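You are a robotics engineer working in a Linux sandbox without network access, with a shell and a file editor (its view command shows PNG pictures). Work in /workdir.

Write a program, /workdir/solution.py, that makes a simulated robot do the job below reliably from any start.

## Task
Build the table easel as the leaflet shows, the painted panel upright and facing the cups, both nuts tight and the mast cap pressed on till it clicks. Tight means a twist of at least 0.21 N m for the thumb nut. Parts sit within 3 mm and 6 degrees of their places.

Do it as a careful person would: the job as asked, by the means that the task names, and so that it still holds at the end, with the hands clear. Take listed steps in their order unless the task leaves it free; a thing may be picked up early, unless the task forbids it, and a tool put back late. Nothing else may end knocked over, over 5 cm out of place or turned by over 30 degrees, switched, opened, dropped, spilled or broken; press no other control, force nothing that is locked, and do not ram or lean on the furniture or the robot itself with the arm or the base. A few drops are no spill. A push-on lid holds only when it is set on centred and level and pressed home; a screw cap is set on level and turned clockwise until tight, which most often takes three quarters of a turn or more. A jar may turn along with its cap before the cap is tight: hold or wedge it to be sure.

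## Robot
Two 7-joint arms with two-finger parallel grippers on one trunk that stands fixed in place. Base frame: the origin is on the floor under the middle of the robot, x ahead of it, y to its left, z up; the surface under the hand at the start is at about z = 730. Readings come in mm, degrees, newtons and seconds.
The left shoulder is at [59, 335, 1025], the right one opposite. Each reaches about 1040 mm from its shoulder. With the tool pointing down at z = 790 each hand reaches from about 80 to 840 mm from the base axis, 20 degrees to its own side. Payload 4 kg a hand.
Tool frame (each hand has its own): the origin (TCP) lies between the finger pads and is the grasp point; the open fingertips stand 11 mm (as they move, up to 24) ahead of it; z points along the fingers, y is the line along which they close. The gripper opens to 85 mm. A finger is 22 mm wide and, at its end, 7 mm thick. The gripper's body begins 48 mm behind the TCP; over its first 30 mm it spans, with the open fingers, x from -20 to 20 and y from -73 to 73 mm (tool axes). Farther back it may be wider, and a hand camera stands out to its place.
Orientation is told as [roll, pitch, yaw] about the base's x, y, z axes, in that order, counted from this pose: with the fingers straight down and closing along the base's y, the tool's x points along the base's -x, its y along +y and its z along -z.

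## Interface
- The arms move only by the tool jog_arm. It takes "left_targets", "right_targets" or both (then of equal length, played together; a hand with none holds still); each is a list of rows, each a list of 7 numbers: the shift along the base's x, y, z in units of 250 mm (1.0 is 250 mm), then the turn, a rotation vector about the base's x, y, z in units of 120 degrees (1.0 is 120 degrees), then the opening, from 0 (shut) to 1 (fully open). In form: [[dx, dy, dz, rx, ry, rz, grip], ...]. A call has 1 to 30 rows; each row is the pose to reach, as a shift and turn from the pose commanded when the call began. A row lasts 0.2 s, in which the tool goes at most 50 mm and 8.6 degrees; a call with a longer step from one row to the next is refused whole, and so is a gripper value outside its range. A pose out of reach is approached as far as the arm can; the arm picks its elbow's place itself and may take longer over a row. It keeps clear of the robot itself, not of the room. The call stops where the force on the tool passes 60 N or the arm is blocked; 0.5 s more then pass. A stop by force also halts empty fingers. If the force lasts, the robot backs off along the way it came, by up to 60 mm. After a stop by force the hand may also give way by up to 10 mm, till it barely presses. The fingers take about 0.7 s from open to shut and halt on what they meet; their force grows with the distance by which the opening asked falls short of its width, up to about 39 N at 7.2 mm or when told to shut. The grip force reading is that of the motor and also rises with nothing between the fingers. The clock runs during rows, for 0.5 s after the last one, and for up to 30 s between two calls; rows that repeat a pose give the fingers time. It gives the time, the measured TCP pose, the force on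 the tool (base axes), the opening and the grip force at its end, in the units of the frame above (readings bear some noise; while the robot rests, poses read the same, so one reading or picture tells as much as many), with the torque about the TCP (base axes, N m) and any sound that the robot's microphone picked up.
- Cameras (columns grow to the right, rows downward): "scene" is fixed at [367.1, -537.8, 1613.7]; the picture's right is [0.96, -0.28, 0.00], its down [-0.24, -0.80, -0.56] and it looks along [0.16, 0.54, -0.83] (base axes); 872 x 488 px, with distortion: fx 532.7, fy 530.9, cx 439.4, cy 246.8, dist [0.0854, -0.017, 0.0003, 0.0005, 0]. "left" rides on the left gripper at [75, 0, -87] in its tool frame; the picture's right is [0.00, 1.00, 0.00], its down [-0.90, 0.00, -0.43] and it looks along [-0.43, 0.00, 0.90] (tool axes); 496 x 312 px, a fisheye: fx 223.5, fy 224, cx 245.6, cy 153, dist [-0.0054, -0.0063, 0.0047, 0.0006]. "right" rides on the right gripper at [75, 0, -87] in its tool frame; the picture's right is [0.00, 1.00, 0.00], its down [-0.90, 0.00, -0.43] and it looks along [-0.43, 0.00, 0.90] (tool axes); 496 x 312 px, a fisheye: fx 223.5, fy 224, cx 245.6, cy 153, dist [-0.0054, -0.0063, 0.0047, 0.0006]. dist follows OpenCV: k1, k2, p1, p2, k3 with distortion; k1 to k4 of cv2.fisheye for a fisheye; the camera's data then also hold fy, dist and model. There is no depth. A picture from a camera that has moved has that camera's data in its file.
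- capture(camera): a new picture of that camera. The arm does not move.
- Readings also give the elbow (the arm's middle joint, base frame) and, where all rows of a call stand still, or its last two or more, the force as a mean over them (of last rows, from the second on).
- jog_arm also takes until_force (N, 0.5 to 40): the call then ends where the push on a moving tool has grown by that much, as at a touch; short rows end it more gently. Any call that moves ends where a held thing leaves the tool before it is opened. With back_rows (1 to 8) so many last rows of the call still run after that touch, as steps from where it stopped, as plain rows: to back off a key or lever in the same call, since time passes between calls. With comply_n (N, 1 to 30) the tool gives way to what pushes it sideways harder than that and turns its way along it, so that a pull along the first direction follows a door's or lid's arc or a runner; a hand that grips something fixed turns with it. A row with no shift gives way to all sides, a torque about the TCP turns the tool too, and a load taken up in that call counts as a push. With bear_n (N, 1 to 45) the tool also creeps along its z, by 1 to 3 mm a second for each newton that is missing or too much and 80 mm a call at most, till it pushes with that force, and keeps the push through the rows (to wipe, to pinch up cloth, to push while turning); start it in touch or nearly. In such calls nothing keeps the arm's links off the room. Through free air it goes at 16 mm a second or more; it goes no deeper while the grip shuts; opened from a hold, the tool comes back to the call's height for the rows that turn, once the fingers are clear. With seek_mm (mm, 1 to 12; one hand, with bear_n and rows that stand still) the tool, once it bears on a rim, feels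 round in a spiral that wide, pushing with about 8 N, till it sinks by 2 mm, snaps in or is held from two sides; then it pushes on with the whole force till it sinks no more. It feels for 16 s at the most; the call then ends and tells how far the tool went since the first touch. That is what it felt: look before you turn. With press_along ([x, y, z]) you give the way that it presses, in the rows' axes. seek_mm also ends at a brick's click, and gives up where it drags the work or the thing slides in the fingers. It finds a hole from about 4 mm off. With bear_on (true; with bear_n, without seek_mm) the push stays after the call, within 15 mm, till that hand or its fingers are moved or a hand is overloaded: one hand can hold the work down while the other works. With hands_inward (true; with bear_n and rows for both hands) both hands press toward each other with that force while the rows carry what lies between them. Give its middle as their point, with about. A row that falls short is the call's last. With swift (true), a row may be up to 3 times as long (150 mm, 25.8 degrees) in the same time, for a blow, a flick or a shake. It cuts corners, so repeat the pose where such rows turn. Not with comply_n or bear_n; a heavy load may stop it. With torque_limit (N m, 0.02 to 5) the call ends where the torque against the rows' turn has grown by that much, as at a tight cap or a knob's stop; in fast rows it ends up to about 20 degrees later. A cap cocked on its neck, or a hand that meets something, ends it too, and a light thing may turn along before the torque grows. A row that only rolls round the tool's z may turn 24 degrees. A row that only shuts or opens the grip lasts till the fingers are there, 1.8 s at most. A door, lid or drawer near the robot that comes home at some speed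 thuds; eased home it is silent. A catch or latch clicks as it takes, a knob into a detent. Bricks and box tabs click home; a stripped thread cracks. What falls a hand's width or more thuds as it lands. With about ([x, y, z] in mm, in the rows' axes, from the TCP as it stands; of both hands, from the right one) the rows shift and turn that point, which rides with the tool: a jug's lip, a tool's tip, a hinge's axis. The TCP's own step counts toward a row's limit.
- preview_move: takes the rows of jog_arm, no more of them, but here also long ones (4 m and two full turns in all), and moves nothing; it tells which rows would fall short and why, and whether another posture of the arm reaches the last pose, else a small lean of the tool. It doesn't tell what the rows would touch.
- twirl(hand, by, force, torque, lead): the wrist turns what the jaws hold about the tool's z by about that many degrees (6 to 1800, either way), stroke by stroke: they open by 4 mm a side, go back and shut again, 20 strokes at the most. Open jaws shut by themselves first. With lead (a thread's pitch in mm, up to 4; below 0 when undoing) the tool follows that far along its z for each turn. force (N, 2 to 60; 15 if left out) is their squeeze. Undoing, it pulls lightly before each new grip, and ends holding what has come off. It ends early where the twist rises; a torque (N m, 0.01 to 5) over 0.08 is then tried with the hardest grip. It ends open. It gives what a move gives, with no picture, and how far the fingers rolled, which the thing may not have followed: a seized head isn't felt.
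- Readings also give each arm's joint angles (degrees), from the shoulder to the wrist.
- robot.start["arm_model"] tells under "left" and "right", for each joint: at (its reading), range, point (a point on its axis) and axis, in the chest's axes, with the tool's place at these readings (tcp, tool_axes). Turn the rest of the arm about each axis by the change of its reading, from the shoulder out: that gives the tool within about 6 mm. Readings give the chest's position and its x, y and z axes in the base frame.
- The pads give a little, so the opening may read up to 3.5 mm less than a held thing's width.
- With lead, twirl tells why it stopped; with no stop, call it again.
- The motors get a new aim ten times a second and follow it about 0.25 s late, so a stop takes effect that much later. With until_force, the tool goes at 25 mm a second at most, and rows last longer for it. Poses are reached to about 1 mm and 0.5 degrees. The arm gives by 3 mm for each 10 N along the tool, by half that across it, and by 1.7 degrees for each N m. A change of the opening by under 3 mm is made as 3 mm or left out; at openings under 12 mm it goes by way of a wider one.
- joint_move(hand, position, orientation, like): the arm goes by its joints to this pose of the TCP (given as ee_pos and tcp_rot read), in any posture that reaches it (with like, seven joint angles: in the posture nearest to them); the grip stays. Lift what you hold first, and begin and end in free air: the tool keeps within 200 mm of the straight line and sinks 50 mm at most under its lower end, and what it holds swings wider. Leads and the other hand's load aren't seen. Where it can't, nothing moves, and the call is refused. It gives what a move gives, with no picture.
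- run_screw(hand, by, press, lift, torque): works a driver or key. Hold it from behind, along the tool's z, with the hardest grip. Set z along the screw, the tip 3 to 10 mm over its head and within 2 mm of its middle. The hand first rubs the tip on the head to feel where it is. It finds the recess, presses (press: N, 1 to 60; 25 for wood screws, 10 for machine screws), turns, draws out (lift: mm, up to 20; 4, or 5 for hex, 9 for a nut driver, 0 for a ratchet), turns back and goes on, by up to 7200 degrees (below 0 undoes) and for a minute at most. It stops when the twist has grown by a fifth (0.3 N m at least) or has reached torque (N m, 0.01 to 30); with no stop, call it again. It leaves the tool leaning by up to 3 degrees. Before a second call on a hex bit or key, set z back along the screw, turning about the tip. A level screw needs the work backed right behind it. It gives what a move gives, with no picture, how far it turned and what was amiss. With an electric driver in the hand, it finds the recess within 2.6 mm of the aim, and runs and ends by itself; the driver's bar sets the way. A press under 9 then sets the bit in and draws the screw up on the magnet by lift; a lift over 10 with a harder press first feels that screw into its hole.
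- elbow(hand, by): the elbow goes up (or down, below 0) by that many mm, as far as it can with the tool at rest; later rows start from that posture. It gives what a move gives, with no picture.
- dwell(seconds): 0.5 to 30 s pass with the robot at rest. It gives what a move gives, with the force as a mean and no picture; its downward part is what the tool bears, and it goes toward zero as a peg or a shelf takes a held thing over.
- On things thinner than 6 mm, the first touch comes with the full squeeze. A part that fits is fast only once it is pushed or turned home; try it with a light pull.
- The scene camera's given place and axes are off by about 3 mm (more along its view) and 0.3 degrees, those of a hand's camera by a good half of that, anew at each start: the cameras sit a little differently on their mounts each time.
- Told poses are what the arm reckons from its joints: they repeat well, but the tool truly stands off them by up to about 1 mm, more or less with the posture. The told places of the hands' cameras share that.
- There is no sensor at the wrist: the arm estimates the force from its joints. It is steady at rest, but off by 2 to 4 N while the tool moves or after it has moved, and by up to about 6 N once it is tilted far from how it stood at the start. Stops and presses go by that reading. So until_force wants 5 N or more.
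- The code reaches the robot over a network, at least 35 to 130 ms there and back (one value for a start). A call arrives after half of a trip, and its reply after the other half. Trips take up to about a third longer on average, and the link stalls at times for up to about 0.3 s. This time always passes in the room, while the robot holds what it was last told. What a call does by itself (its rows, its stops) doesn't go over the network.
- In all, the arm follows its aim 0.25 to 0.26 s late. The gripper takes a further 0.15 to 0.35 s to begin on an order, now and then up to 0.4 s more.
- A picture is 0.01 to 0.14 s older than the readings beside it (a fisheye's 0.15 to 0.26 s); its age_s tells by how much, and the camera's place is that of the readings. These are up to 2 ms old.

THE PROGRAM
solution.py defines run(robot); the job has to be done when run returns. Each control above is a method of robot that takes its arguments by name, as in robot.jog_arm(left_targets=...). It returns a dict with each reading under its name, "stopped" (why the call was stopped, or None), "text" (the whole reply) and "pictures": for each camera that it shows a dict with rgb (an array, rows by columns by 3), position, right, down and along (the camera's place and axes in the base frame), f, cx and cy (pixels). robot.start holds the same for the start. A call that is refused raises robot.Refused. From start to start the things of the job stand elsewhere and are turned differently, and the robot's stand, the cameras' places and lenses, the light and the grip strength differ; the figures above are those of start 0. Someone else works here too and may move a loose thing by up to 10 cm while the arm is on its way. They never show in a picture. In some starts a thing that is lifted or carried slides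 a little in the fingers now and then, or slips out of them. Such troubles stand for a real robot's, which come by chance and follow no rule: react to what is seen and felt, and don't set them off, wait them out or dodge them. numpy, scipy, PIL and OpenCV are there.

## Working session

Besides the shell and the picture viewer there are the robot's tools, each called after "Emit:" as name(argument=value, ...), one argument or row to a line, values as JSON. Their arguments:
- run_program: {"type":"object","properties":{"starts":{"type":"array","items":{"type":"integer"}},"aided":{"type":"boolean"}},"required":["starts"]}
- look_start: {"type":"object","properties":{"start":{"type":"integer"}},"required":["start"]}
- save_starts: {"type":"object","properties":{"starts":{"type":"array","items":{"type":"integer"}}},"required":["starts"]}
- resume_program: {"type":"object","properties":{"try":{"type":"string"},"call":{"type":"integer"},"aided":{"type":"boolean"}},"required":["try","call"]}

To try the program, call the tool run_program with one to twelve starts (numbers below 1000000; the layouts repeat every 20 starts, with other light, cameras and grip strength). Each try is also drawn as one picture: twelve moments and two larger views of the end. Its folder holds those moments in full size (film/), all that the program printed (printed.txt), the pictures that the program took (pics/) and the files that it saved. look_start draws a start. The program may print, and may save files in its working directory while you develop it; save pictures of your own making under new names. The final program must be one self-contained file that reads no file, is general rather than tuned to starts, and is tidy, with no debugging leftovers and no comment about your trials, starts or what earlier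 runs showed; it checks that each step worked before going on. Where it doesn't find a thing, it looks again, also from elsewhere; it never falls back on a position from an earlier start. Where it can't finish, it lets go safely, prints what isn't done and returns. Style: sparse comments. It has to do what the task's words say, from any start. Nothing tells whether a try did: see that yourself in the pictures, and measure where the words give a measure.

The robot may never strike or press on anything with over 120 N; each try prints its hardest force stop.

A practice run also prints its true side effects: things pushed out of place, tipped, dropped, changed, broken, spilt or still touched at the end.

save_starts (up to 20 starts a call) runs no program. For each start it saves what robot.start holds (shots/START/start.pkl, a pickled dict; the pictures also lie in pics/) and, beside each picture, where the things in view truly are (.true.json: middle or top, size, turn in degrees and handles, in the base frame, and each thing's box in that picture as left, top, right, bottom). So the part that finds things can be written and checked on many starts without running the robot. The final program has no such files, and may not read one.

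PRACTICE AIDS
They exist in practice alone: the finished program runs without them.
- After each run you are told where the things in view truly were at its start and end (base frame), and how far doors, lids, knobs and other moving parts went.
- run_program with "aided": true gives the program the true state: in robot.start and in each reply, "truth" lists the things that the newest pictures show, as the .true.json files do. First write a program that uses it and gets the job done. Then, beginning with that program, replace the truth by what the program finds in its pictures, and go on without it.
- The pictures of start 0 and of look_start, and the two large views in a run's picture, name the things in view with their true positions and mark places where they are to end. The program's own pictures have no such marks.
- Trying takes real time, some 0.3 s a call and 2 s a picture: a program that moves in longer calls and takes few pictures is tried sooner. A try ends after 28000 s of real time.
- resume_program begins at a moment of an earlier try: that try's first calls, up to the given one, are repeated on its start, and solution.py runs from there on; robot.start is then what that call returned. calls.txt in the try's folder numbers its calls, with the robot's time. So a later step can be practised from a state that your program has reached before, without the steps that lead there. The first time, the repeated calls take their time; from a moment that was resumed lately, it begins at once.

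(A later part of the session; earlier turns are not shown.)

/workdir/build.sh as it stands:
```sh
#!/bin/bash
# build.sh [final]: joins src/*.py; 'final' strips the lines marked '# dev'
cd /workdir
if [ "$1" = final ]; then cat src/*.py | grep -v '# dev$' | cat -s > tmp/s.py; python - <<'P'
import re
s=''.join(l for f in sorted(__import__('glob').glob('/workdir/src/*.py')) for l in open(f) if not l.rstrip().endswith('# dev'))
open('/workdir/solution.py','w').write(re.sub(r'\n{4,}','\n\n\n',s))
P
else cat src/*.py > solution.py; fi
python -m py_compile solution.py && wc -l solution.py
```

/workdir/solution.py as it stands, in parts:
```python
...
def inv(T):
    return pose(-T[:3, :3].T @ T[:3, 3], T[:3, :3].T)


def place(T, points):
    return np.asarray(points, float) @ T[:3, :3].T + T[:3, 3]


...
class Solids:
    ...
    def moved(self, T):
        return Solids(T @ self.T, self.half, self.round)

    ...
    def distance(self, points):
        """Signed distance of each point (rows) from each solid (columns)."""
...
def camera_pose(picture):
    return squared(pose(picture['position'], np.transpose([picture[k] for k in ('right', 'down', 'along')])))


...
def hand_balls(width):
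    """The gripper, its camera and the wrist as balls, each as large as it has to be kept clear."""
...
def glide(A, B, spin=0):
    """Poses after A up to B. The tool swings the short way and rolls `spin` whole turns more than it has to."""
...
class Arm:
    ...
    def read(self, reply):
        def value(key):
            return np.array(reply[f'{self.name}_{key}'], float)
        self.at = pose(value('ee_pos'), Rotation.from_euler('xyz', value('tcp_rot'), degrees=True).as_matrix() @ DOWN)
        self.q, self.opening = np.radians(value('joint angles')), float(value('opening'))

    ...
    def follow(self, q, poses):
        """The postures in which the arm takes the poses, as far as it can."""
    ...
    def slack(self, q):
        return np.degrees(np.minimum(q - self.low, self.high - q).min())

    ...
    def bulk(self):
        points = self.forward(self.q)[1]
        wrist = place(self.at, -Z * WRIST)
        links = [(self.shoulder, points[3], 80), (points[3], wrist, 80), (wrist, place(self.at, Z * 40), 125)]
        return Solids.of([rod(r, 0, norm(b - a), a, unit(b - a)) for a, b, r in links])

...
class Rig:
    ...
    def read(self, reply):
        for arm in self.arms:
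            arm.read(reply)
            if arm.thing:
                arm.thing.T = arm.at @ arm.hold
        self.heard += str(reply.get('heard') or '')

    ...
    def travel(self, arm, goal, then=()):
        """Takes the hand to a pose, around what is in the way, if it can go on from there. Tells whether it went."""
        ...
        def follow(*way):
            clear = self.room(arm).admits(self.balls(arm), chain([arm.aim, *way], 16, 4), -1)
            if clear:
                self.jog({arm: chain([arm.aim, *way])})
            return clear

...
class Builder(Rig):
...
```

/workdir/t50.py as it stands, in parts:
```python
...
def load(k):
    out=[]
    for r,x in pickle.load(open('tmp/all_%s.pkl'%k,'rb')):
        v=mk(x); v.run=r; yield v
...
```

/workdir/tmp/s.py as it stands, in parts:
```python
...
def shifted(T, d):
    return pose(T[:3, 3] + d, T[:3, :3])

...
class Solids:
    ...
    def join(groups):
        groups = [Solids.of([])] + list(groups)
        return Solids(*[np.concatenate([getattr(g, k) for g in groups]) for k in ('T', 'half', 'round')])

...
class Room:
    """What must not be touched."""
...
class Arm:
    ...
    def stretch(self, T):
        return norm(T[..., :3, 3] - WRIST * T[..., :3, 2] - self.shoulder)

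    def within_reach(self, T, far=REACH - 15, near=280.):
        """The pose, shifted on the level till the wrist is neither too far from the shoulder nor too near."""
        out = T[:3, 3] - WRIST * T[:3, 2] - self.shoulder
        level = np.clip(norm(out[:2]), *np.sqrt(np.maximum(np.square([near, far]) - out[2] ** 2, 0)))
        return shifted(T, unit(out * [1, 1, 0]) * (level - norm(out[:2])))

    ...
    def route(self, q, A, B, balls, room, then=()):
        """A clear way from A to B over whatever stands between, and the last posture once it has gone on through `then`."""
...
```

View /workdir/runs/055_start147/film.png

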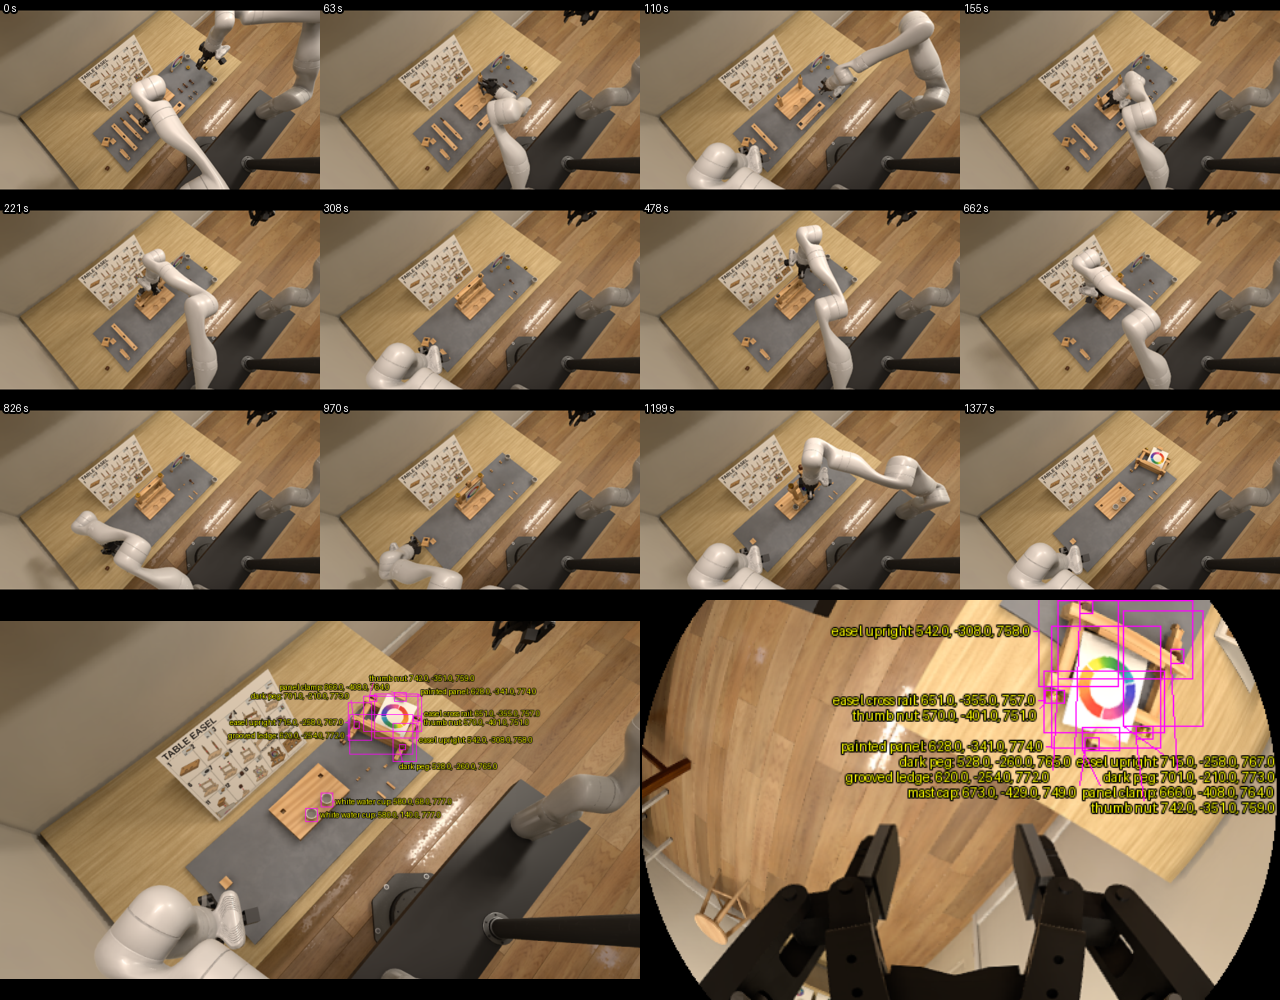

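View /workdir/runs/055_start148/film.png

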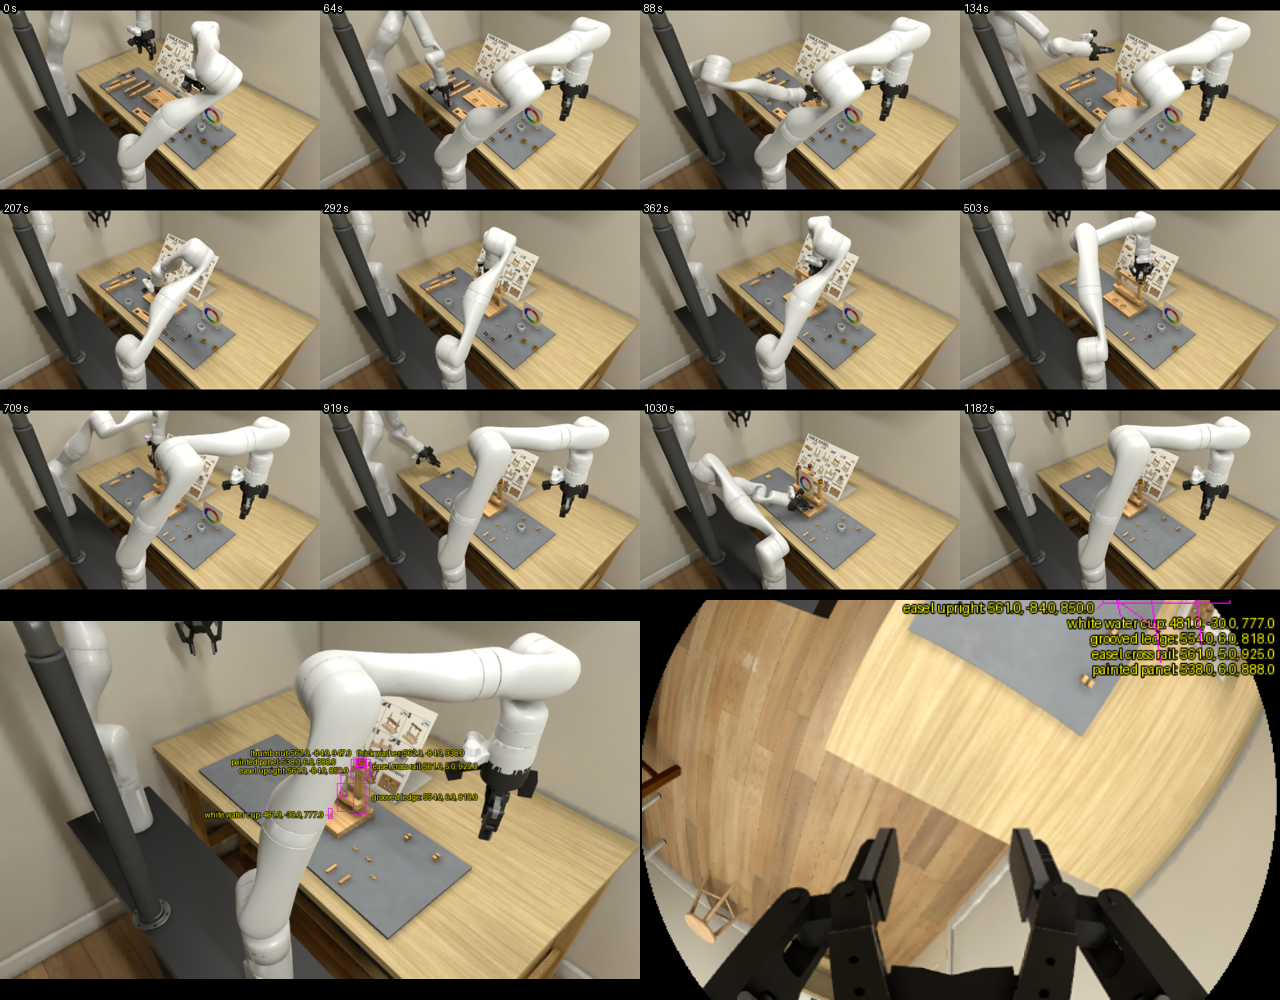

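```bash
cd /workdir && sed -n 615,652p runs/055_start147/calls.txt | tr '\n' ';'; echo; python - <<'P'
import glob,os,json,cv2,numpy as np
names=sorted(glob.glob('runs/055_start147/pics/*.png'),key=lambda s:int(os.path.basename(s).split('_')[0]))
names=[n for n in names if 665<=int(os.path.basename(n).split('_')[0])<=712]
ims=[]
for f in names:
    c=json.load(open(f[:-3]+'json')); print(os.path.basename(f),np.round(c['position']),np.round(c['along'],2),np.round(c['right'],2))
    im=cv2.imread(f); im=cv2.resize(im,(496,312)); cv2.putText(im,os.path.basename(f),(4,18),0,.6,(0,0,255),2); ims.append(im)
ims=ims[-9:]
while len(ims)%3: ims.append(ims[0]*0)
cv2.imwrite('tmp/a.png',np.vstack([np.hstack(ims[i:i+3]) for i in range(0,len(ims),3)]))
P
grep -v '# dev$' src/h_rig.py | sed -n 1,215p
```

```text
615 1143.0 s jog_arm;616 1147.6 s jog_arm;617 1149.0 s jog_arm;618 1149.1 s capture;619 1151.8 s jog_arm;620 1151.9 s capture;621 1154.5 s jog_arm;622 1154.6 s preview_move;623 1154.7 s capture;624 1155.7 s jog_arm;625 1157.6 s jog_arm;626 1159.8 s jog_arm;627 1159.9 s capture;628 1161.0 s jog_arm;629 1164.8 s jog_arm;630 1164.9 s preview_move;631 1165.0 s capture;632 1166.6 s jog_arm;633 1166.7 s capture;634 1168.8 s jog_arm;635 1169.7 s jog_arm;636 1173.3 s jog_arm;637 1174.9 s jog_arm;638 1176.2 s jog_arm;639 1176.3 s capture;640 1177.9 s jog_arm;641 1181.7 s jog_arm;642 1183.0 s jog_arm;643 1184.2 s jog_arm;644 1184.2 s capture;645 1192.4 s jog_arm;646 1199.0 s jog_arm;647 1205.7 s jog_arm;648 1206.5 s jog_arm;649 1222.5 s joint_move;650 1226.9 s jog_arm;651 1227.0 s capture;652 1232.3 s jog_arm;
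670_right.png [501.  22. 923.] [ 0.47  0.27 -0.84] [-0.5   0.86 -0.  ]
674_right.png [525.  34. 933.] [ 0.31  0.43 -0.85] [-0.94  0.   -0.34]
676_right.png [ 415. -319.  912.] [ 0.22  0.37 -0.9 ] [-0.87  0.5  -0.  ]
679_right.png [ 347. -332.  907.] [ 0.49  0.24 -0.84] [-0.5   0.87 -0.05]
683_right.png [ 353. -335.  851.] [ 0.49  0.28 -0.82] [-0.5   0.87 -0.  ]
687_right.png [507.  79. 892.] [ 0.5   0.39 -0.78] [-0.7  0.7 -0.1]
689_right.png [503.  78. 886.] [ 0.53  0.42 -0.74] [-0.7   0.71 -0.1 ]
695_right.png [506.  78. 883.] [ 0.51  0.42 -0.75] [-0.7   0.71 -0.09]
700_right.png [534.  88. 946.] [ 0.28  0.32 -0.9 ] [-0.71  0.7   0.02]
708_left.png [370. 107. 973.] [ 0.99 -0.   -0.17] [0. 1. 0.]
712_left.png [ 639.  253. 1087.] [ 0.01 -0.65 -0.76] [1.   0.01 0.  ]


# ---------------------------------------------------------------- moving and looking

# The table stands in a corner: the arms keep within this distance to the left of the mat's middle.
WALL = 662.
# From this height a hand may swing about without meeting the easel.
HIGH = 1170.


class Astray(Exception):
    """A thing is not where it was believed to be."""


class Lost(Failed):
    """A thing is nowhere to be seen."""


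class Blocked(Failed):
    """An arm was held up on its way."""


class Rig:
    """The robot and what it knows of the table."""

    def __init__(self, robot):
        self.robot = robot
        self.arms = [Arm(robot.start, name) for name in ('left', 'right')]
        self.things, self.fitted, self.views, self.faults = [], {}, [], []
        self.mat = self.base = None
        self.heard, self.redone = '', set()

    def read(self, reply):
        for arm in self.arms:
            arm.read(reply)
            if arm.thing:
                arm.thing.T = arm.at @ arm.hold
        self.heard += str(reply.get('heard') or '')

    def jog(self, paths, touching=False, **options):
        """Plays each arm's poses. Returns why the robot stopped, if it did."""
        count = max(map(len, paths.values())) + 1
        paths = {arm: list(path) + [path[-1]] * (count - len(path)) for arm, path in paths.items()}
        size = 20 if any(gap(arm.aim, T)[1] > 80 for arm, path in paths.items() for T in path) else 30
        for first in range(0, count, size):
            pieces = {arm: path[first:first + size] for arm, path in paths.items()}
            targets = {f'{arm.name}_targets': rows_for(arm, piece) for arm, piece in pieces.items()}
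            reply = self.robot.jog_arm(**targets, **options)
            self.read(reply)
            stopped = reply['stopped'] or ('out of reach' if 'out of reach' in reply['text'] else '')
            for arm, piece in pieces.items():
                if not stopped:
                    arm.aim = piece[-1]
                elif "row's line" in stopped:
                    line = chain([arm.aim, *piece], .2, 1.)
                    arm.aim = min(line, key=lambda T: np.hypot(*gap(T, arm.at)))
                else:
                    arm.aim = arm.at
            if 'left the tool' in stopped:
                if any(arm.thing for arm in paths):
                    raise Astray
                # Shut fingers that come away from a touch are taken to have lost something.
                here = min(range(first, count)[:size], key=lambda i: sum(np.hypot(*gap(path[i], arm.at)) for arm, path in paths.items()))
                return self.jog({arm: chain([arm.aim, *path[here:]]) for arm, path in paths.items()}, touching, **options)
            if stopped:
                return stopped
        if not touching:
            for arm in paths:
                # The joints stick a little, so the commanded pose is learnt from many readings.
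                miss = offset(arm.at, arm.aim, np.zeros(3))
                arm.aim = nudged(arm.aim, miss * (.2 if norm(miss[:3]) < 1.5 and norm(miss[3:]) < .8 else 1), arm.aim[:3, 3])
        return ''

    def move(self, arm, *goals, touching=False):
        if self.jog({arm: chain([arm.aim, *goals])}, touching):
            raise Blocked(f'the {arm.name} arm was held up')

    def feel(self, arm, goal, force=7., step=4.):
        """A straight move that ends at a touch. Tells whether it met something."""
        return bool(self.jog({arm: between(arm.aim, goal, step)}, True, until_force=force))

    def push(self, arm, goal, force=7., step=4.):
        """The same, but the force reading is unsteady, so a stop counts only if it comes again at the same place."""
        stopped = self.feel(arm, goal, force, step)
        for _ in range(3):
            if stopped and gap(arm.at, goal)[0] > .8:
                before, stopped = arm.at, self.feel(arm, goal, force + 1, min(step, 2))
                if gap(arm.at, before)[0] < 1.5:
                    break
        return stopped

    def jaws(self, arm, width):
        arm.grip = width
        self.jog({arm: [arm.aim]}, True)

    def room(self, arm, *without):
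        """What an arm has to keep clear of. For no arm in particular, the other one does not count."""
        things = [t for t in self.things if t not in without and not (arm and t is arm.thing)]
        wall = Solids.of([box(1500, (WALL, WALL + 500), (0, 1500), pose(self.mat.middle))])
        return Room(things, [wall] + [a.bulk() for a in self.arms if arm and a is not arm])

    def balls(self, arm):
        if arm.thing:
            return np.vstack([hand_balls(round(arm.opening)), load_balls(arm.thing, arm.hold)])
        return hand_balls(round(max(arm.opening, arm.grip)))

    def travel(self, arm, goal, then=()):
        """Takes the hand to a pose, around what is in the way, if it can go on from there. Tells whether it went."""
        room, balls = self.room(arm), self.balls(arm)
        path, q = arm.route(arm.q, arm.aim, goal, balls, room, then)
        for y, yaw in itertools.product((200, 420), (60, 200)):
            if path is None:
                middle = pose([460, y * arm.side, 1100], rot(Z * yaw * arm.side) @ DOWN)
                first, q = arm.route(arm.q, arm.aim, middle, balls, room)
                more, q = arm.route(q, middle, goal, balls, room, then) if first else (None, None)
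                path = more and first + more
        if path is None:
            return False
        arm.trail = [arm.aim, *path]
        stopped = self.jog({arm: path})
        if stopped and stopped != 'out of reach':
            raise Blocked(f'the {arm.name} arm was held up')
        return not stopped and self.reaches(arm, then)

    def reaches(self, arm, poses):
        """The arm picks its elbow's place itself, so only the robot can tell for sure whether it gets on from here."""
        if not len(poses):
            return True
        reply = self.robot.preview_move(**{f'{arm.name}_targets': rows_for(arm, poses)})
        return 'fall short' not in reply['text']

    def rise(self, arm):
        """Takes a hand up to where its joints can be unwound without sweeping over anything."""
        def above(T, R=LEVEL):
            return arm.within_reach(pose([*T[:2, 3], max(T[2, 3], HIGH)], R @ T[:3, :3]))

        def follow(*way):
            clear = self.room(arm).admits(self.balls(arm), chain([arm.aim, *way], 16, 4), -1)
            if clear:
                self.jog({arm: chain([arm.aim, *way])})
            return clear

        for attempt in range(5):
            if not any(self.travel(arm, above(arm.aim, R)) for R in (swing(arm.aim[:3, 2], -Z), LEVEL)) and not follow(above(arm.aim)):
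                self.push(arm, withdrawn(arm, arm.aim), 12, 5)
                if not follow(above(arm.aim)):
                    self.push(arm, above(arm.aim), 12, 5)
            if arm.aim[2, 3] > HIGH - 50:
                return
            # The arm is in its own way: it rolls off the wrist's stop or goes back the way it came, and lifts its elbow.
            if attempt % 2 or not follow(turned(arm.aim, arm.forward(arm.q)[2][6] * -40 * np.sign(arm.q[6]))):
                here = min(range(len(arm.trail)), key=lambda i: np.hypot(*gap(arm.trail[i], arm.aim)))
                follow(*arm.trail[here::-1])
            with contextlib.suppress(self.robot.Refused):
                self.read(self.robot.elbow(hand=arm.name, by=200))
        raise Blocked(f'the {arm.name} arm could not be raised')

    def park(self, arm, afresh=False):
        if gap(arm.aim, arm.rest)[0] > 20 and not self.travel(arm, arm.rest):
            self.rise(arm)
        if afresh or gap(arm.aim, arm.rest)[0] > 20 or not arm.at_ease(arm.q):
            angles = Rotation.from_matrix(arm.rest[:3, :3] @ DOWN).as_euler('xyz', degrees=True)
            for _ in range(3):
                with contextlib.suppress(self.robot.Refused):
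                    self.read(self.robot.joint_move(hand=arm.name, position=arm.rest[:3, 3].tolist(), orientation=angles.tolist(),
                                                    like=np.degrees(arm.home).tolist()))
                    arm.aim = arm.rest if gap(arm.at, arm.rest)[0] < 3 else arm.at
                    break
            if gap(arm.aim, arm.rest)[0] > 20:
                raise Blocked(f'the {arm.name} arm could not be taken aside')

    def reach(self, arm, goal, then=()):
        if not self.travel(arm, goal, then):
            self.park(arm, True)
            self.jaws(arm, arm.grip)
            if not self.travel(arm, goal, then) and not self.travel(arm, goal):
                raise Blocked(f'the {arm.name} arm found no way')

    def unwind(self):
        """Rests an arm whose elbow or wrist has drifted into an awkward posture."""
        for arm in self.arms:
            if not arm.at_ease(arm.route(arm.q, arm.aim, arm.rest, self.balls(arm), self.room(arm))[1]):
                self.park(arm)

    def other(self, arm):
        return self.arms[arm is self.arms[0]]

    def use(self, arm):
        if not self.other(arm).thing:
            self.park(self.other(arm))

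    def look(self, arm):
        reply = self.robot.capture(camera=arm.name)
        picture = reply['pictures'][arm.name]
        # The hand's pose and the camera's are two noisy readings of the same thing.
        arm.lenses.append(inv(arm.at) @ camera_pose(picture))
        lens = squared(np.mean(arm.lenses, 0))
        arm.at = squared((arm.at + camera_pose(picture) @ inv(lens)) / 2)
        if arm.thing:
            arm.thing.T = arm.at @ arm.hold
        view = View(picture, arm.at, arm.opening, arm.mount)
        view.told = arm.at @ lens
        self.views.append(view)
        return view

    def vantage(self, target, distance, unlike=(), side=np.zeros(3)):
        """Takes a picture of a point from a clear spot toward a side, unlike the given views. None if there is no such spot."""
        leans = [np.zeros(3)] + [n * a for a in (20, 40, 55) for n in circle(10)]
        turns = [rot(lean) @ rot(Z * yaw) @ DOWN for lean in leans for yaw in range(0, 360, 30)]
        sight = rot(Y * -12) @ Z
        tools = np.array([pose(target - R @ (EYE + sight * distance), R) for R in turns])
        eyes = target - tools[:, :3, :3] @ sight * distance
        alike = sum(20 * ramp(unit(eyes - target) @ unit(v.T[:3, 3] - target), .75, .97) for v in unlike)
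        alike -= 60 * unit(eyes - target) @ side
        others = [t for t in self.things if not t.shape.solids.distance(place(inv(t.T), [target])).min() < 8]
```

View /workdir/runs/055_start147/film/10_1199s.png

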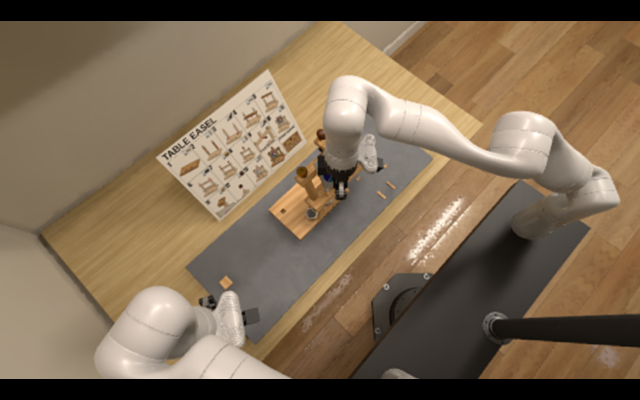

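View /workdir/tmp/a.png

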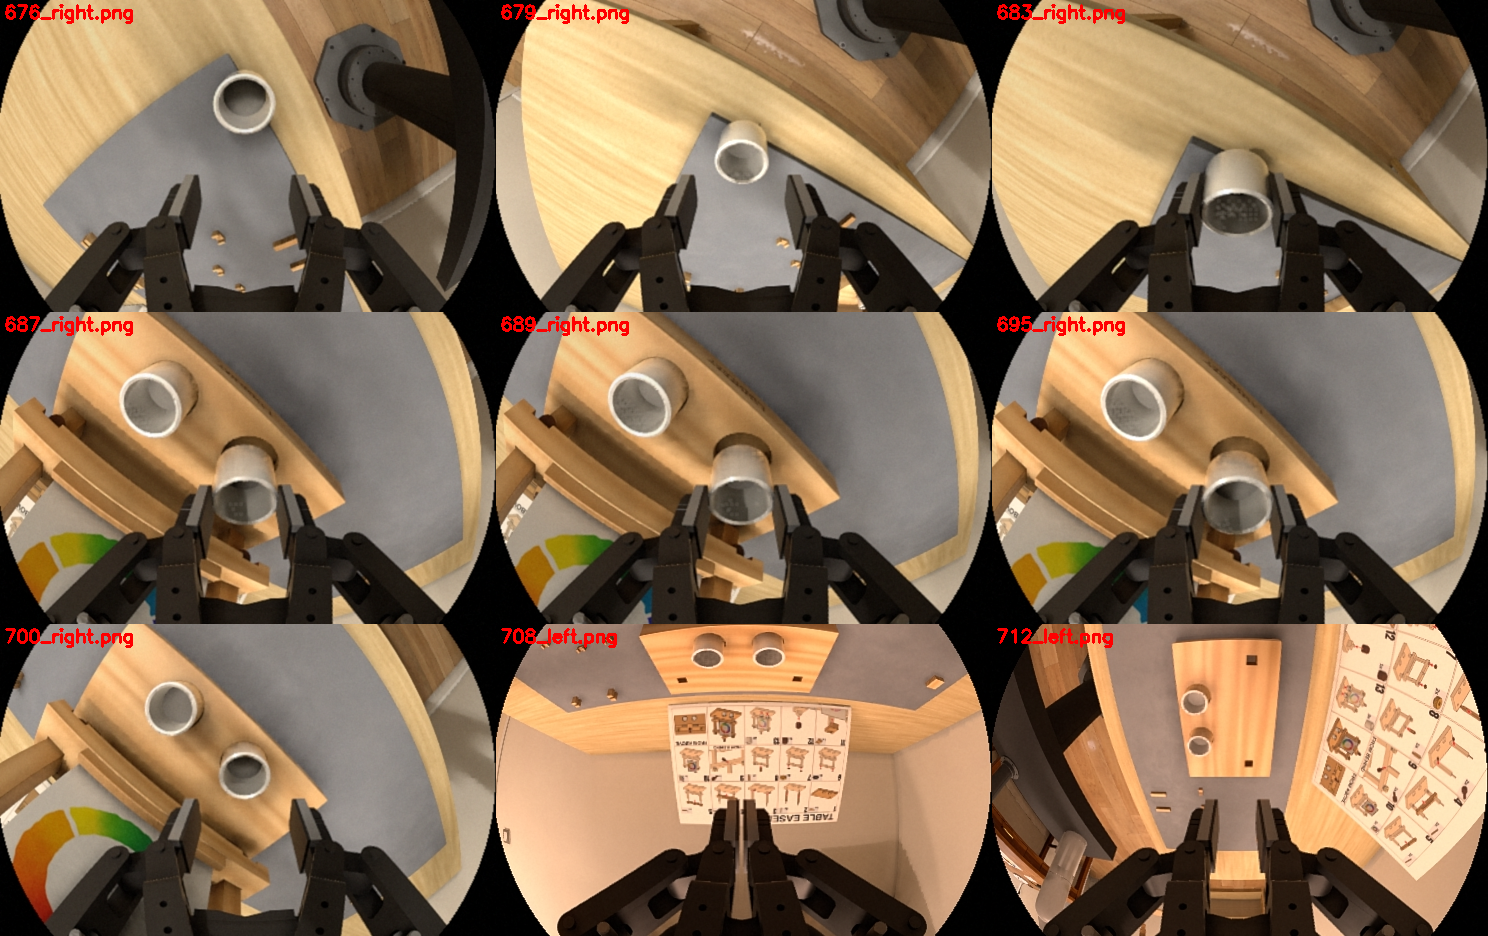

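```bash
cd /workdir && cat exp_park.py; echo ------; cat devrun.py | cut -c1-220; echo -----; grep -v '# dev$' src/h_rig.py | sed -n 216,245p; grep -n "def fit(" -A32 src/i_job.py | grep -v '# dev$' | cut -c1-170; grep -n "def face" -A12 src/*.py | cut -c1-190;  grep -n "def withdrawn" -A8 src/*.py | cut -c1-190; grep -n "def let_go" -A30 src/i_job.py | cut -c1-190
```

```text
import pickle
_init0=Builder.__init__
class _P:
    def __init__(s,r,st): s._r=r; s.start=st
    def __getattr__(s,k): return getattr(s._r,k)
def _init(s,robot):
    t=robot.start['t']; n,run,tag=(91,'028',('peg',-1)) if t<300 else (103,'030',('cup',-1))
    _init0(s,_P(robot,pickle.load(open('/workdir/shots/%d/start.pkl'%n,'rb'))))
    _load(s,'/workdir/runs/%s_start%d/states.pkl'%(run,n),tag); s.read(robot.start); s.t0=t
    for a in s.arms: a.aim,a.grip,a.trail=a.at,max(a.opening,3),[a.at]
Builder.__init__=_init
def _b(s):
    log('t0',s.t0,[np.degrees(a.q).round() for a in s.arms])
    if 1000<s.t0<1105:
        for side in SIDES: s.spare(s.reseat,side)
    s.leave(); s.review()
Builder.build=_b
------
# exec'd at the beginning of run() in dev builds: state dumps, tracebacks
import pickle as _pk, traceback as _tb, time as _tm, resource as _rs
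_START={485.8:0,510.0:1,478.2:2,537.3:3,444.1:4,489.9:5,482.6:6,493.1:7,509.9:8,453.8:9,454.6:10,449.4:11,433.2:12,487.6:13,523.0:14,486.1:15,501.3:16,517.5:18,483.2:19}
def _dump(b,tag):
    st=dict(t=b.reply['t'],things=[(t.kind,t.T,t.checked,t.fallen) for t in b.things],fitted={k:b.things.index(t) for k,t in b.fitted.items() if t in b.things},
        arms=[(a.aim,a.grip,a.mount.error,a.mount.greys,a.mount.patch) for a in b.arms],shots=getattr(b,'shots',-1))
    with open('states.pkl','ab') as f: _pk.dump((tag,st),f)
def _load(b,path,tag):
    with open(path,'rb') as f:
        while True:
            k,st=_pk.load(f)
            if k==tag: break
    b.things=[]
    for kind,T,c,fa in st['things']:
        t=Thing(kind,T); t.checked,t.fallen=c,fa; b.things.append(t)
    b.fitted={k:b.things[i] for k,i in st['fitted'].items()}; b.mat,b.base=b.things[:2]
    for a,(aim,g,e,grey,patch) in zip(b.arms,st['arms']): a.aim,a.grip,a.mount.error,a.mount.greys,a.mount.patch=aim,g,e,(grey if isinstance(grey,list) else [grey]*6),patch
    b.shots=st['shots']
_fit0=Builder.fit
def _fit(s,step):
    _dump(s,step); log('== %s t=%.1f cpu=%.0f mem=%d'%(step,s.reply['t'],_tm.process_time(),_rs.getrusage(0).ru_maxrss/1024)); return _fit0(s,step)
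Builder.fit=_fit
_build0=Builder.build
def _build(s):
    try: return _build0(s)
    except Failed: raise
    except Exception: log(_tb.format_exc()); raise Failed('crash')
Builder.build=_build
-----
        points, spots = target + np.vstack([circle(6) * 15, Z * 5]), []
        for thing in (t for t in others if t.kind != 'mat'):
            points = points[thing.shape.solids.distance(place(inv(thing.T), points)).min(1) > 2]
        for arm in (a for a in self.arms if not a.thing):
            away = np.array([np.dot(gap(arm.aim, T), (.01, .04)) for T in tools])
            spots += [(cost, arm, T, eye) for cost, T, eye in zip(strain(arm, tools) + away + alike, tools, eyes) if cost < np.inf]
        tries, rooms = 12, {arm: self.room(arm if self.other(arm).thing else None) for arm in self.arms}
        for _, arm, tool, eye in sorted(spots, key=lambda s: s[0]):
            if not any(t.shape.hides(place(inv(t.T), eye), place(inv(t.T), points)).sum() > 1 for t in others if t.kind != 'mat'):
                if rooms[arm].admits(self.balls(arm), [tool], 25):
                    self.use(arm)
                    if self.travel(arm, tool):
                        return self.look(arm)
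                    tries -= 1
                    if not tries:
                        break

    # ------------------------------------------------------------ taking stock

    def find_mat(self):
        self.views = [View(self.robot.start['pictures'][a.name], a.at, a.opening, a.mount) for a in self.arms]
        for x in (400, 500, None):
            self.mat = landmark(Chart(self.views, (150, 950), (-650, 750), [], 5.), 'mat', [], np.arange(-8, 9, 2.))
            if self.mat:
                self.things.append(self.mat)
                return
            if x:
                self.jog({a: between(a.aim, pose([x, 230 * a.side, 1120], DOWN)) for a in self.arms})
                for arm in self.arms:
                    self.look(arm)
634:    def fit(self, step):
635-        def choose():
636-            if step in self.fitted:
637-                return self.fitted[step]
638-            if not self.loose(step[0]):
639-                missing = Thing(step[0], self.mat.T)
640-                missing.fallen = True
641-                self.recover(missing)
642-            final = self.site(*step).final
643-            return min(self.loose(step[0]), key=lambda t: norm(t.middle - final[:3, 3]) - 100 * (t.T[:3, 2] @ final[:3, 2]))
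644-
645-        def attempt(thing):
646-            if step in self.fitted:
647-                return True
648-            if thing.kind == 'ledge':
649-                self.check_pegs()
650-            track = self.site(*step).track
651-            way = plan(self.arms, self.room(None, thing), thing, track)
652-            if not way:
653-                for arm in self.arms:
654-                    self.park(arm, np.abs(arm.q - arm.home).max() > .15)
655-                way = plan(self.arms, self.room(None, thing), thing, track, 120 if thing.kind == 'panel' else 40)
656-            if not way and thing.kind == 'washer':
657-                way = plan(self.arms, self.room(None, thing), thing, track, options=pinches(thing))
658-            if not way:
659-                self.restage(thing, track)
660-                return False
662-            self.take(thing, way)
663-            self.heard = ''
664-            try:
665-                self.insert(way.arm, step)
666-                self.engage(way.arm, step)
src/b_shape.py:94:def faces_of(item, step):
src/b_shape.py-95-    """Rows of a point on the surface and its normal."""
src/b_shape.py-96-    T, h, is_round = item
src/b_shape.py-97-    rows = []
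src/b_shape.py-98-    if is_round:
src/b_shape.py-99-        rows += [(r * h[0] + Z * t, r) for r in circle(max(6, int(6.3 * h[0] / step))) for t in ticks(h[2], step)]
src/b_shape.py-100-        for radius in ticks(h[0] / 2, step * .7) + h[0] / 2:
src/b_shape.py-101-            rows += [(r * radius + Z * h[2] * s, Z * s) for r in circle(max(3, int(6.3 * radius / step))) for s in (-1, 1)]
src/b_shape.py-102-    else:
src/b_shape.py-103-        for (a, b, c), s in itertools.product(((X, Y, Z), (Y, Z, X), (Z, X, Y)), (-1, 1)):
src/b_shape.py-104-            rows += [(a * u + b * v + c * h * s, c * s) for u in ticks(h @ a, step) for v in ticks(h @ b, step)]
src/b_shape.py-105-    rows = np.array(rows) @ T[:3, :3].T
src/b_shape.py-106-    rows[:, 0] += T[:3, 3]
--
src/i_job.py:179:    def face(self, panel):
src/i_job.py-180-        """Measures the easel with a picture of the panel's painted side, and gives that picture."""
src/i_job.py-181-        side = unit(-panel.T[:3, 0] - Y * .25 * sum(arm.side for arm in self.arms if arm.thing))
src/i_job.py-182-        view = self.vantage(panel.middle - Z * 30, 290, side=side)
src/i_job.py-183-        return view if view and self.follow_easel([view], [self.fitted['ledge', 0]]) else None
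src/i_job.py-184-
src/i_job.py-185-    def watch(self, arm):
src/i_job.py-186-        """The hand that holds the panel sees only its edge, so the other one looks how it hangs."""
src/i_job.py-187-        panel, R = arm.thing, arm.at[:3, :3]
src/i_job.py-188-        view = self.face(panel)
src/i_job.py-189-        if view:
src/i_job.py-190-            pinch = place(arm.at, Z * 15)
src/i_job.py-191-            near, far = (doubt((d, 1., d), (.3, turn, .3), R, pinch - panel.middle) for d, turn in ((1.5, 1.), (4., 7.)))
src/g_plan.py:113:def withdrawn(arm, tool):
src/g_plan.py-114-    return arm.within_reach(backed(tool), REACH, 262)
src/g_plan.py-115-
src/g_plan.py-116-
src/g_plan.py-117-def plan(arms, room, thing, track, tries=40, options=None):
src/g_plan.py-118-    """A way to take a thing and to bring it along a track of poses, or None."""
src/g_plan.py-119-    options, same = options or grips(thing.kind), twins(thing.kind)
src/g_plan.py-120-    tools = same[None] @ np.array([g.T for g in options])[:, None]
src/g_plan.py-121-    takes, gives, track = thing.T @ tools, track[-1] @ tools, np.array(track)
285:    def let_go(self, arm, site=None):
286-        thing, arm.thing = arm.thing, None
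287-        thing.views = []
288-        self.jaws(arm, arm.plan.gapes[1])
289-        if site and site.kind == 'peg':
290-            self.shove(arm, thing, site)
291-        self.jog({arm: between(arm.aim, withdrawn(arm, arm.aim))})
292-
293-    def escape(self, arm):
294-        """Opens the hand and backs it out into free air."""
295-        room = self.room(arm)
296-        arm.thing.fallen, arm.thing = True, None
297-        self.jaws(arm, arm.plan.gapes[1])
298-        out = -arm.aim[:3, 2]
299-        ways = [out, unit(out + Z), Z, unit(Z - X), -X]
300-        way = next((w for w in ways if room.admits(self.balls(arm), [shifted(arm.aim, w * d) for d in (15, 30, 50)], -1)), out)
301-        self.feel(arm, arm.within_reach(shifted(arm.aim, way * 50), REACH, 262), 15, 8)
302-
303-    def set_down(self, arm, final):
304-        thing = arm.thing
305-        self.reach(arm, shifted(final, Z * 35) @ inv(arm.hold), [final @ inv(arm.hold)])
306-        view = self.look(arm)
307-        self.follow_load(arm, view)
308-        self.note('stage', [view], [thing])  # dev
309-        self.bring(arm, shifted(final, Z * 8))
310-        self.push(arm, shifted(final, -Z * .5) @ inv(arm.hold), 6, 2)
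311-        thing.T = final
312-        self.let_go(arm)
313-
314-    def put_back(self, arm):
315-        """Sets the held part down where it came from or, failing that, on the open mat."""
```

```bash
cd /workdir && ./build.sh >/dev/null && ls shots | tr '\n' ' ' && cat > t80.py <<'P'
import pickle,json,sys,numpy as np
np.set_printoptions(suppress=True,precision=2,linewidth=200)
import solution as S
G=S.__dict__; G['log']=lambda *a:None; exec(open('devrun.py').read(),G)
from solution import *
class R: start=pickle.load(open('shots/7/start.pkl','rb')); Refused=Exception
b=Builder(R); G['_load'](b,'runs/054_start133/states.pkl',('cup',1))
L,A=b.arms
L.at=L.aim=L.rest; L.q=L.home
def tool(n):
    c=json.load(open('runs/055_start147/pics/%d_right.json'%n)); return camera_pose(c)@inv(A.lenses[0])
ts=[A.rest]+[tool(n) for n in (676,679,683,679,700,695,700)]
q=A.home
for a,c in zip(ts,ts[1:]):
    for sp in (0,1,-1):
        p=glide(a,c,sp); f=A.follow(q,p)
        if len(f)==len(p): break
    q=f[-1]; print(sp,np.degrees(q).round())
print('range',np.degrees(A.low),np.degrees(A.high),'home',np.degrees(A.home))
A.at=A.aim=ts[-1]; A.grip=A.opening=52.
print(A.aim)
def clear(T):
    B=hand_balls(52); P=place(T,B[:,:3]); 
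    return min((round(float((t.shape.bulk.moved(t.T).distance(P)-B[:,3:]).min()),1),t.kind) for t in b.things)
if __name__=='__main__':
  for dq in (0,-360,360):
    A.q=q+np.radians([0,0,0,0,0,0,dq])
    if A.slack(A.q)<0: continue
    def jog(paths,*a,**k):
        p=paths[A]; f=A.follow(A.q,p); print('dq',dq,len(p))
        for i,(T,qq) in enumerate(zip(p,f)): print(i+1,T[:3,3].round(),T[:3,2],T[:3,0],np.degrees(qq).round(),clear(T))
        return ''
    b.jog=jog; b.travel(A,A.rest)
P
python t80.py
```

```text
0 1 10 103 107 11 12 13 14 15 16 17 18 19 2 3 4 5 6 62 7 74 76 78 8 9 91 98 1 [  22.   31.   15.  114.  -13.   37. -118.]
0 [  21.   24.   20.  128.  -23.   23. -132.]
0 [   6.   32.    6.  129.  -34.   13. -119.]
0 [  22.   24.   22.  128.  -25.   24. -130.]
0 [  45.   69.   23.   24.  -23.   90. -171.]
0 [  56.   55.   25.   66.  -22.   46. -165.]
0 [  45.   69.   23.   23.  -23.   90. -171.]
range [-175. -126. -175.    2. -175. -117. -175.] [175. 126. 175. 145. 175. 117. 175.] home [-43.84  19.75 -29.19  75.28   9.52  87.37 135.61]
[[ -0.7   -0.71  -0.02 584.61]
 [ -0.71   0.7    0.01 141.79]
 [  0.     0.02  -1.   858.43]
 [  0.     0.     0.     1.  ]]
```

```bash
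cd /workdir && cat > t81.py <<'P'
from t80 import *
print(clear(A.aim), A.stretch(A.aim), [clear(shifted(A.aim,Z*d)) for d in (-10,-5,5,10,20)])
room,balls=b.room(A),b.balls(A)
for q7 in (-171,-160,-150):
  for name,goal in (('rest',A.rest),('up',A.within_reach(shifted(A.aim,Z*310)))):
    A.q=q.copy()
    adm=[]; o=Room.admits
    def f(s,*a,**k):
        r=o(s,*a,**k); adm.append(int(r)); return r
    Room.admits=f
    p,e=A.route(A.q,A.aim,goal,balls,room); Room.admits=o
    print(name,p and len(p),''.join(map(str,adm)))
  break
P
python t81.py | tail -4; grep -n "def plan(" -A85 src/g_plan.py | grep -v '# dev$' | cut -c1-180
```

```text
 [  0.     0.     0.     1.  ]]
(-11.7, 'clamp') 725.4859778738208 [(-12.3, 'clamp'), (-12.2, 'clamp'), (-10.4, 'clamp'), (-10.1, 'panel'), (-10.4, 'clamp')]
rest None 000000000000000000000000
up None 000000000000000000000000
117:def plan(arms, room, thing, track, tries=40, options=None):
118-    """A way to take a thing and to bring it along a track of poses, or None."""
119-    options, same = options or grips(thing.kind), twins(thing.kind)
120-    tools = same[None] @ np.array([g.T for g in options])[:, None]
121-    takes, gives, track = thing.T @ tools, track[-1] @ tools, np.array(track)
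122-    start = track[0] @ tools
123-    ranked = []
124-    for n, arm in enumerate(arms):
125-        take = strain(arm, takes) + np.array([g.cost for g in options])[:, None]
126-        give = np.mean([strain(arm, T @ tools) for T in track], 0) + taste(thing.kind, tools)
127-        for k in np.flatnonzero(np.isfinite(take.min(1) + give.min(1))):
128-            cost = take[k][:, None] + give[k] - 1.2 * np.einsum('ia,ja->ij', takes[k, :, :3, 0], gives[k, :, :3, 0])
129-            i, j = np.nonzero(np.isfinite(cost))
130-            ranked.append(np.column_stack([cost[i, j], np.full((len(i), 2), (n, k)), i, j]))
131-    ranked = np.vstack([np.zeros((0, 5))] + ranked)
132-    whole = Room([thing], room.groups)
133-    own = Room([thing])
134-
135-    @functools.lru_cache(None)
136-    def can_take(k, i):
137-        width = gape(room, options[k], takes[k, i])
138-        if width and own.admits(hand_balls(width), [backed(takes[k, i], d) for d in (10, 25, STANDOFF)]):
139-            rising = [shifted(freed(thing, takes[k, i]), Z * d) for d in (8, 18, 30)]
140-            if room.admits(hand_balls(options[k].width), rising, 6 if thing.kind == 'panel' else 1):
141-                return width
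142-
143-    @functools.lru_cache(None)
144-    def can_give(k, j):
145-        width = gape(room, options[k], gives[k, j])
146-        way = chain(track, 12)
147-        if width and room.admits(hand_balls(options[k].width), np.array([track[0]] + way) @ tools[k, j], 1):
148-            return width
149-
150-    @functools.lru_cache(None)
151-    def reached(n, k, i):
152-        arm, tool = arms[n], takes[k, i]
153-        return arm.route(arm.q, arm.aim, backed(tool), hand_balls(can_take(k, i)), whole, [tool, lifted(arm, thing, tool)])[1]
154-
155-    failures = {}
156-    for n, k, i, j in ranked[np.argsort(ranked[:, 0]), 1:].astype(int).tolist():
157-        if not (can_take(k, i) and can_give(k, j)):
158-            continue
159-        ends = [(n, end, *np.round(T[:3, [0, 2]] * 2).ravel()) for end, T in enumerate((takes[k, i], gives[k, j]))]
160-        if max(failures.get(end, 0) for end in ends) > 2:
161-            continue
162-        arm, grip, q = arms[n], options[k], reached(n, k, i)
163-        if q is not None:
164-            balls = np.vstack([hand_balls(grip.width), load_balls(thing, inv(tools[k, i]))])
165-            then = [*track[1:] @ tools[k, j], withdrawn(arm, gives[k, j])]
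166-            if arm.route(q, lifted(arm, thing, takes[k, i]), start[k, j], balls, room, then)[0]:
167-                return Plan(arm, grip, tools[k, i], tools[k, j], (can_take(k, i), can_give(k, j)))
168-        end = ends[reached(n, k, i) is not None]
169-        failures[end] = failures.get(end, 0) + 1
170-        tries -= 1
171-        if not tries:
172-            break
173-
174-
175-def plan_slide(arms, room, thing, slides, options, tries=40):
176-    """A way to pinch a thing and the tool's poses along one of the slides, or None."""
177-    same, whole = twins(thing.kind), Room([thing], room.groups)
178-    tools = same[None] @ np.reshape([g.T for g in options], (-1, 1, 4, 4))
179-    costs = np.array([strain(arm, thing.T @ tools) for arm in arms]) + np.array([g.cost for g in options])[:, None]
180-    for n, k, i in np.argwhere(costs < np.inf)[np.argsort(costs[costs < np.inf])]:
181-        arm, grip, tool = arms[n], options[k], thing.T @ tools[k, i]
182-        width = gape(room, grip, tool, (9, 6))
183-        if width and whole.admits(hand_balls(width), [backed(tool, d) for d in (10, 25, STANDOFF)]):
184-            for path in ([shifted(tool, shift) for shift in slide] for slide in slides):
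185-                if room.admits(hand_balls(grip.width), chain(path, 10)) and gape(room, grip, path[-1], (9,)):
186-                    if arm.route(arm.q, arm.aim, backed(tool), hand_balls(width), whole, [tool, *path])[0]:
187-                        return Plan(arm, grip, tools[k, i], tools[k, i], (width, max(grip.width + 9, 12))), path
188-                    tries -= 1
189-                    break
190-        if not tries:
191-            break
192-
193-
194-def taste(kind, tools):
195-    """What speaks against a way of holding a part while it goes in, apart from the arm's strain."""
196-    cost = np.zeros(tools.shape[:2])
197-    if kind in ('upright', 'mast'):
198-        cost += 10 * ramp(tools[..., 2, 0], -.2, .2)
199-    if kind in ('nut', 'cap'):
200-        cost += 25 * (1 + tools[..., 2, 2])
201-    return cost
```

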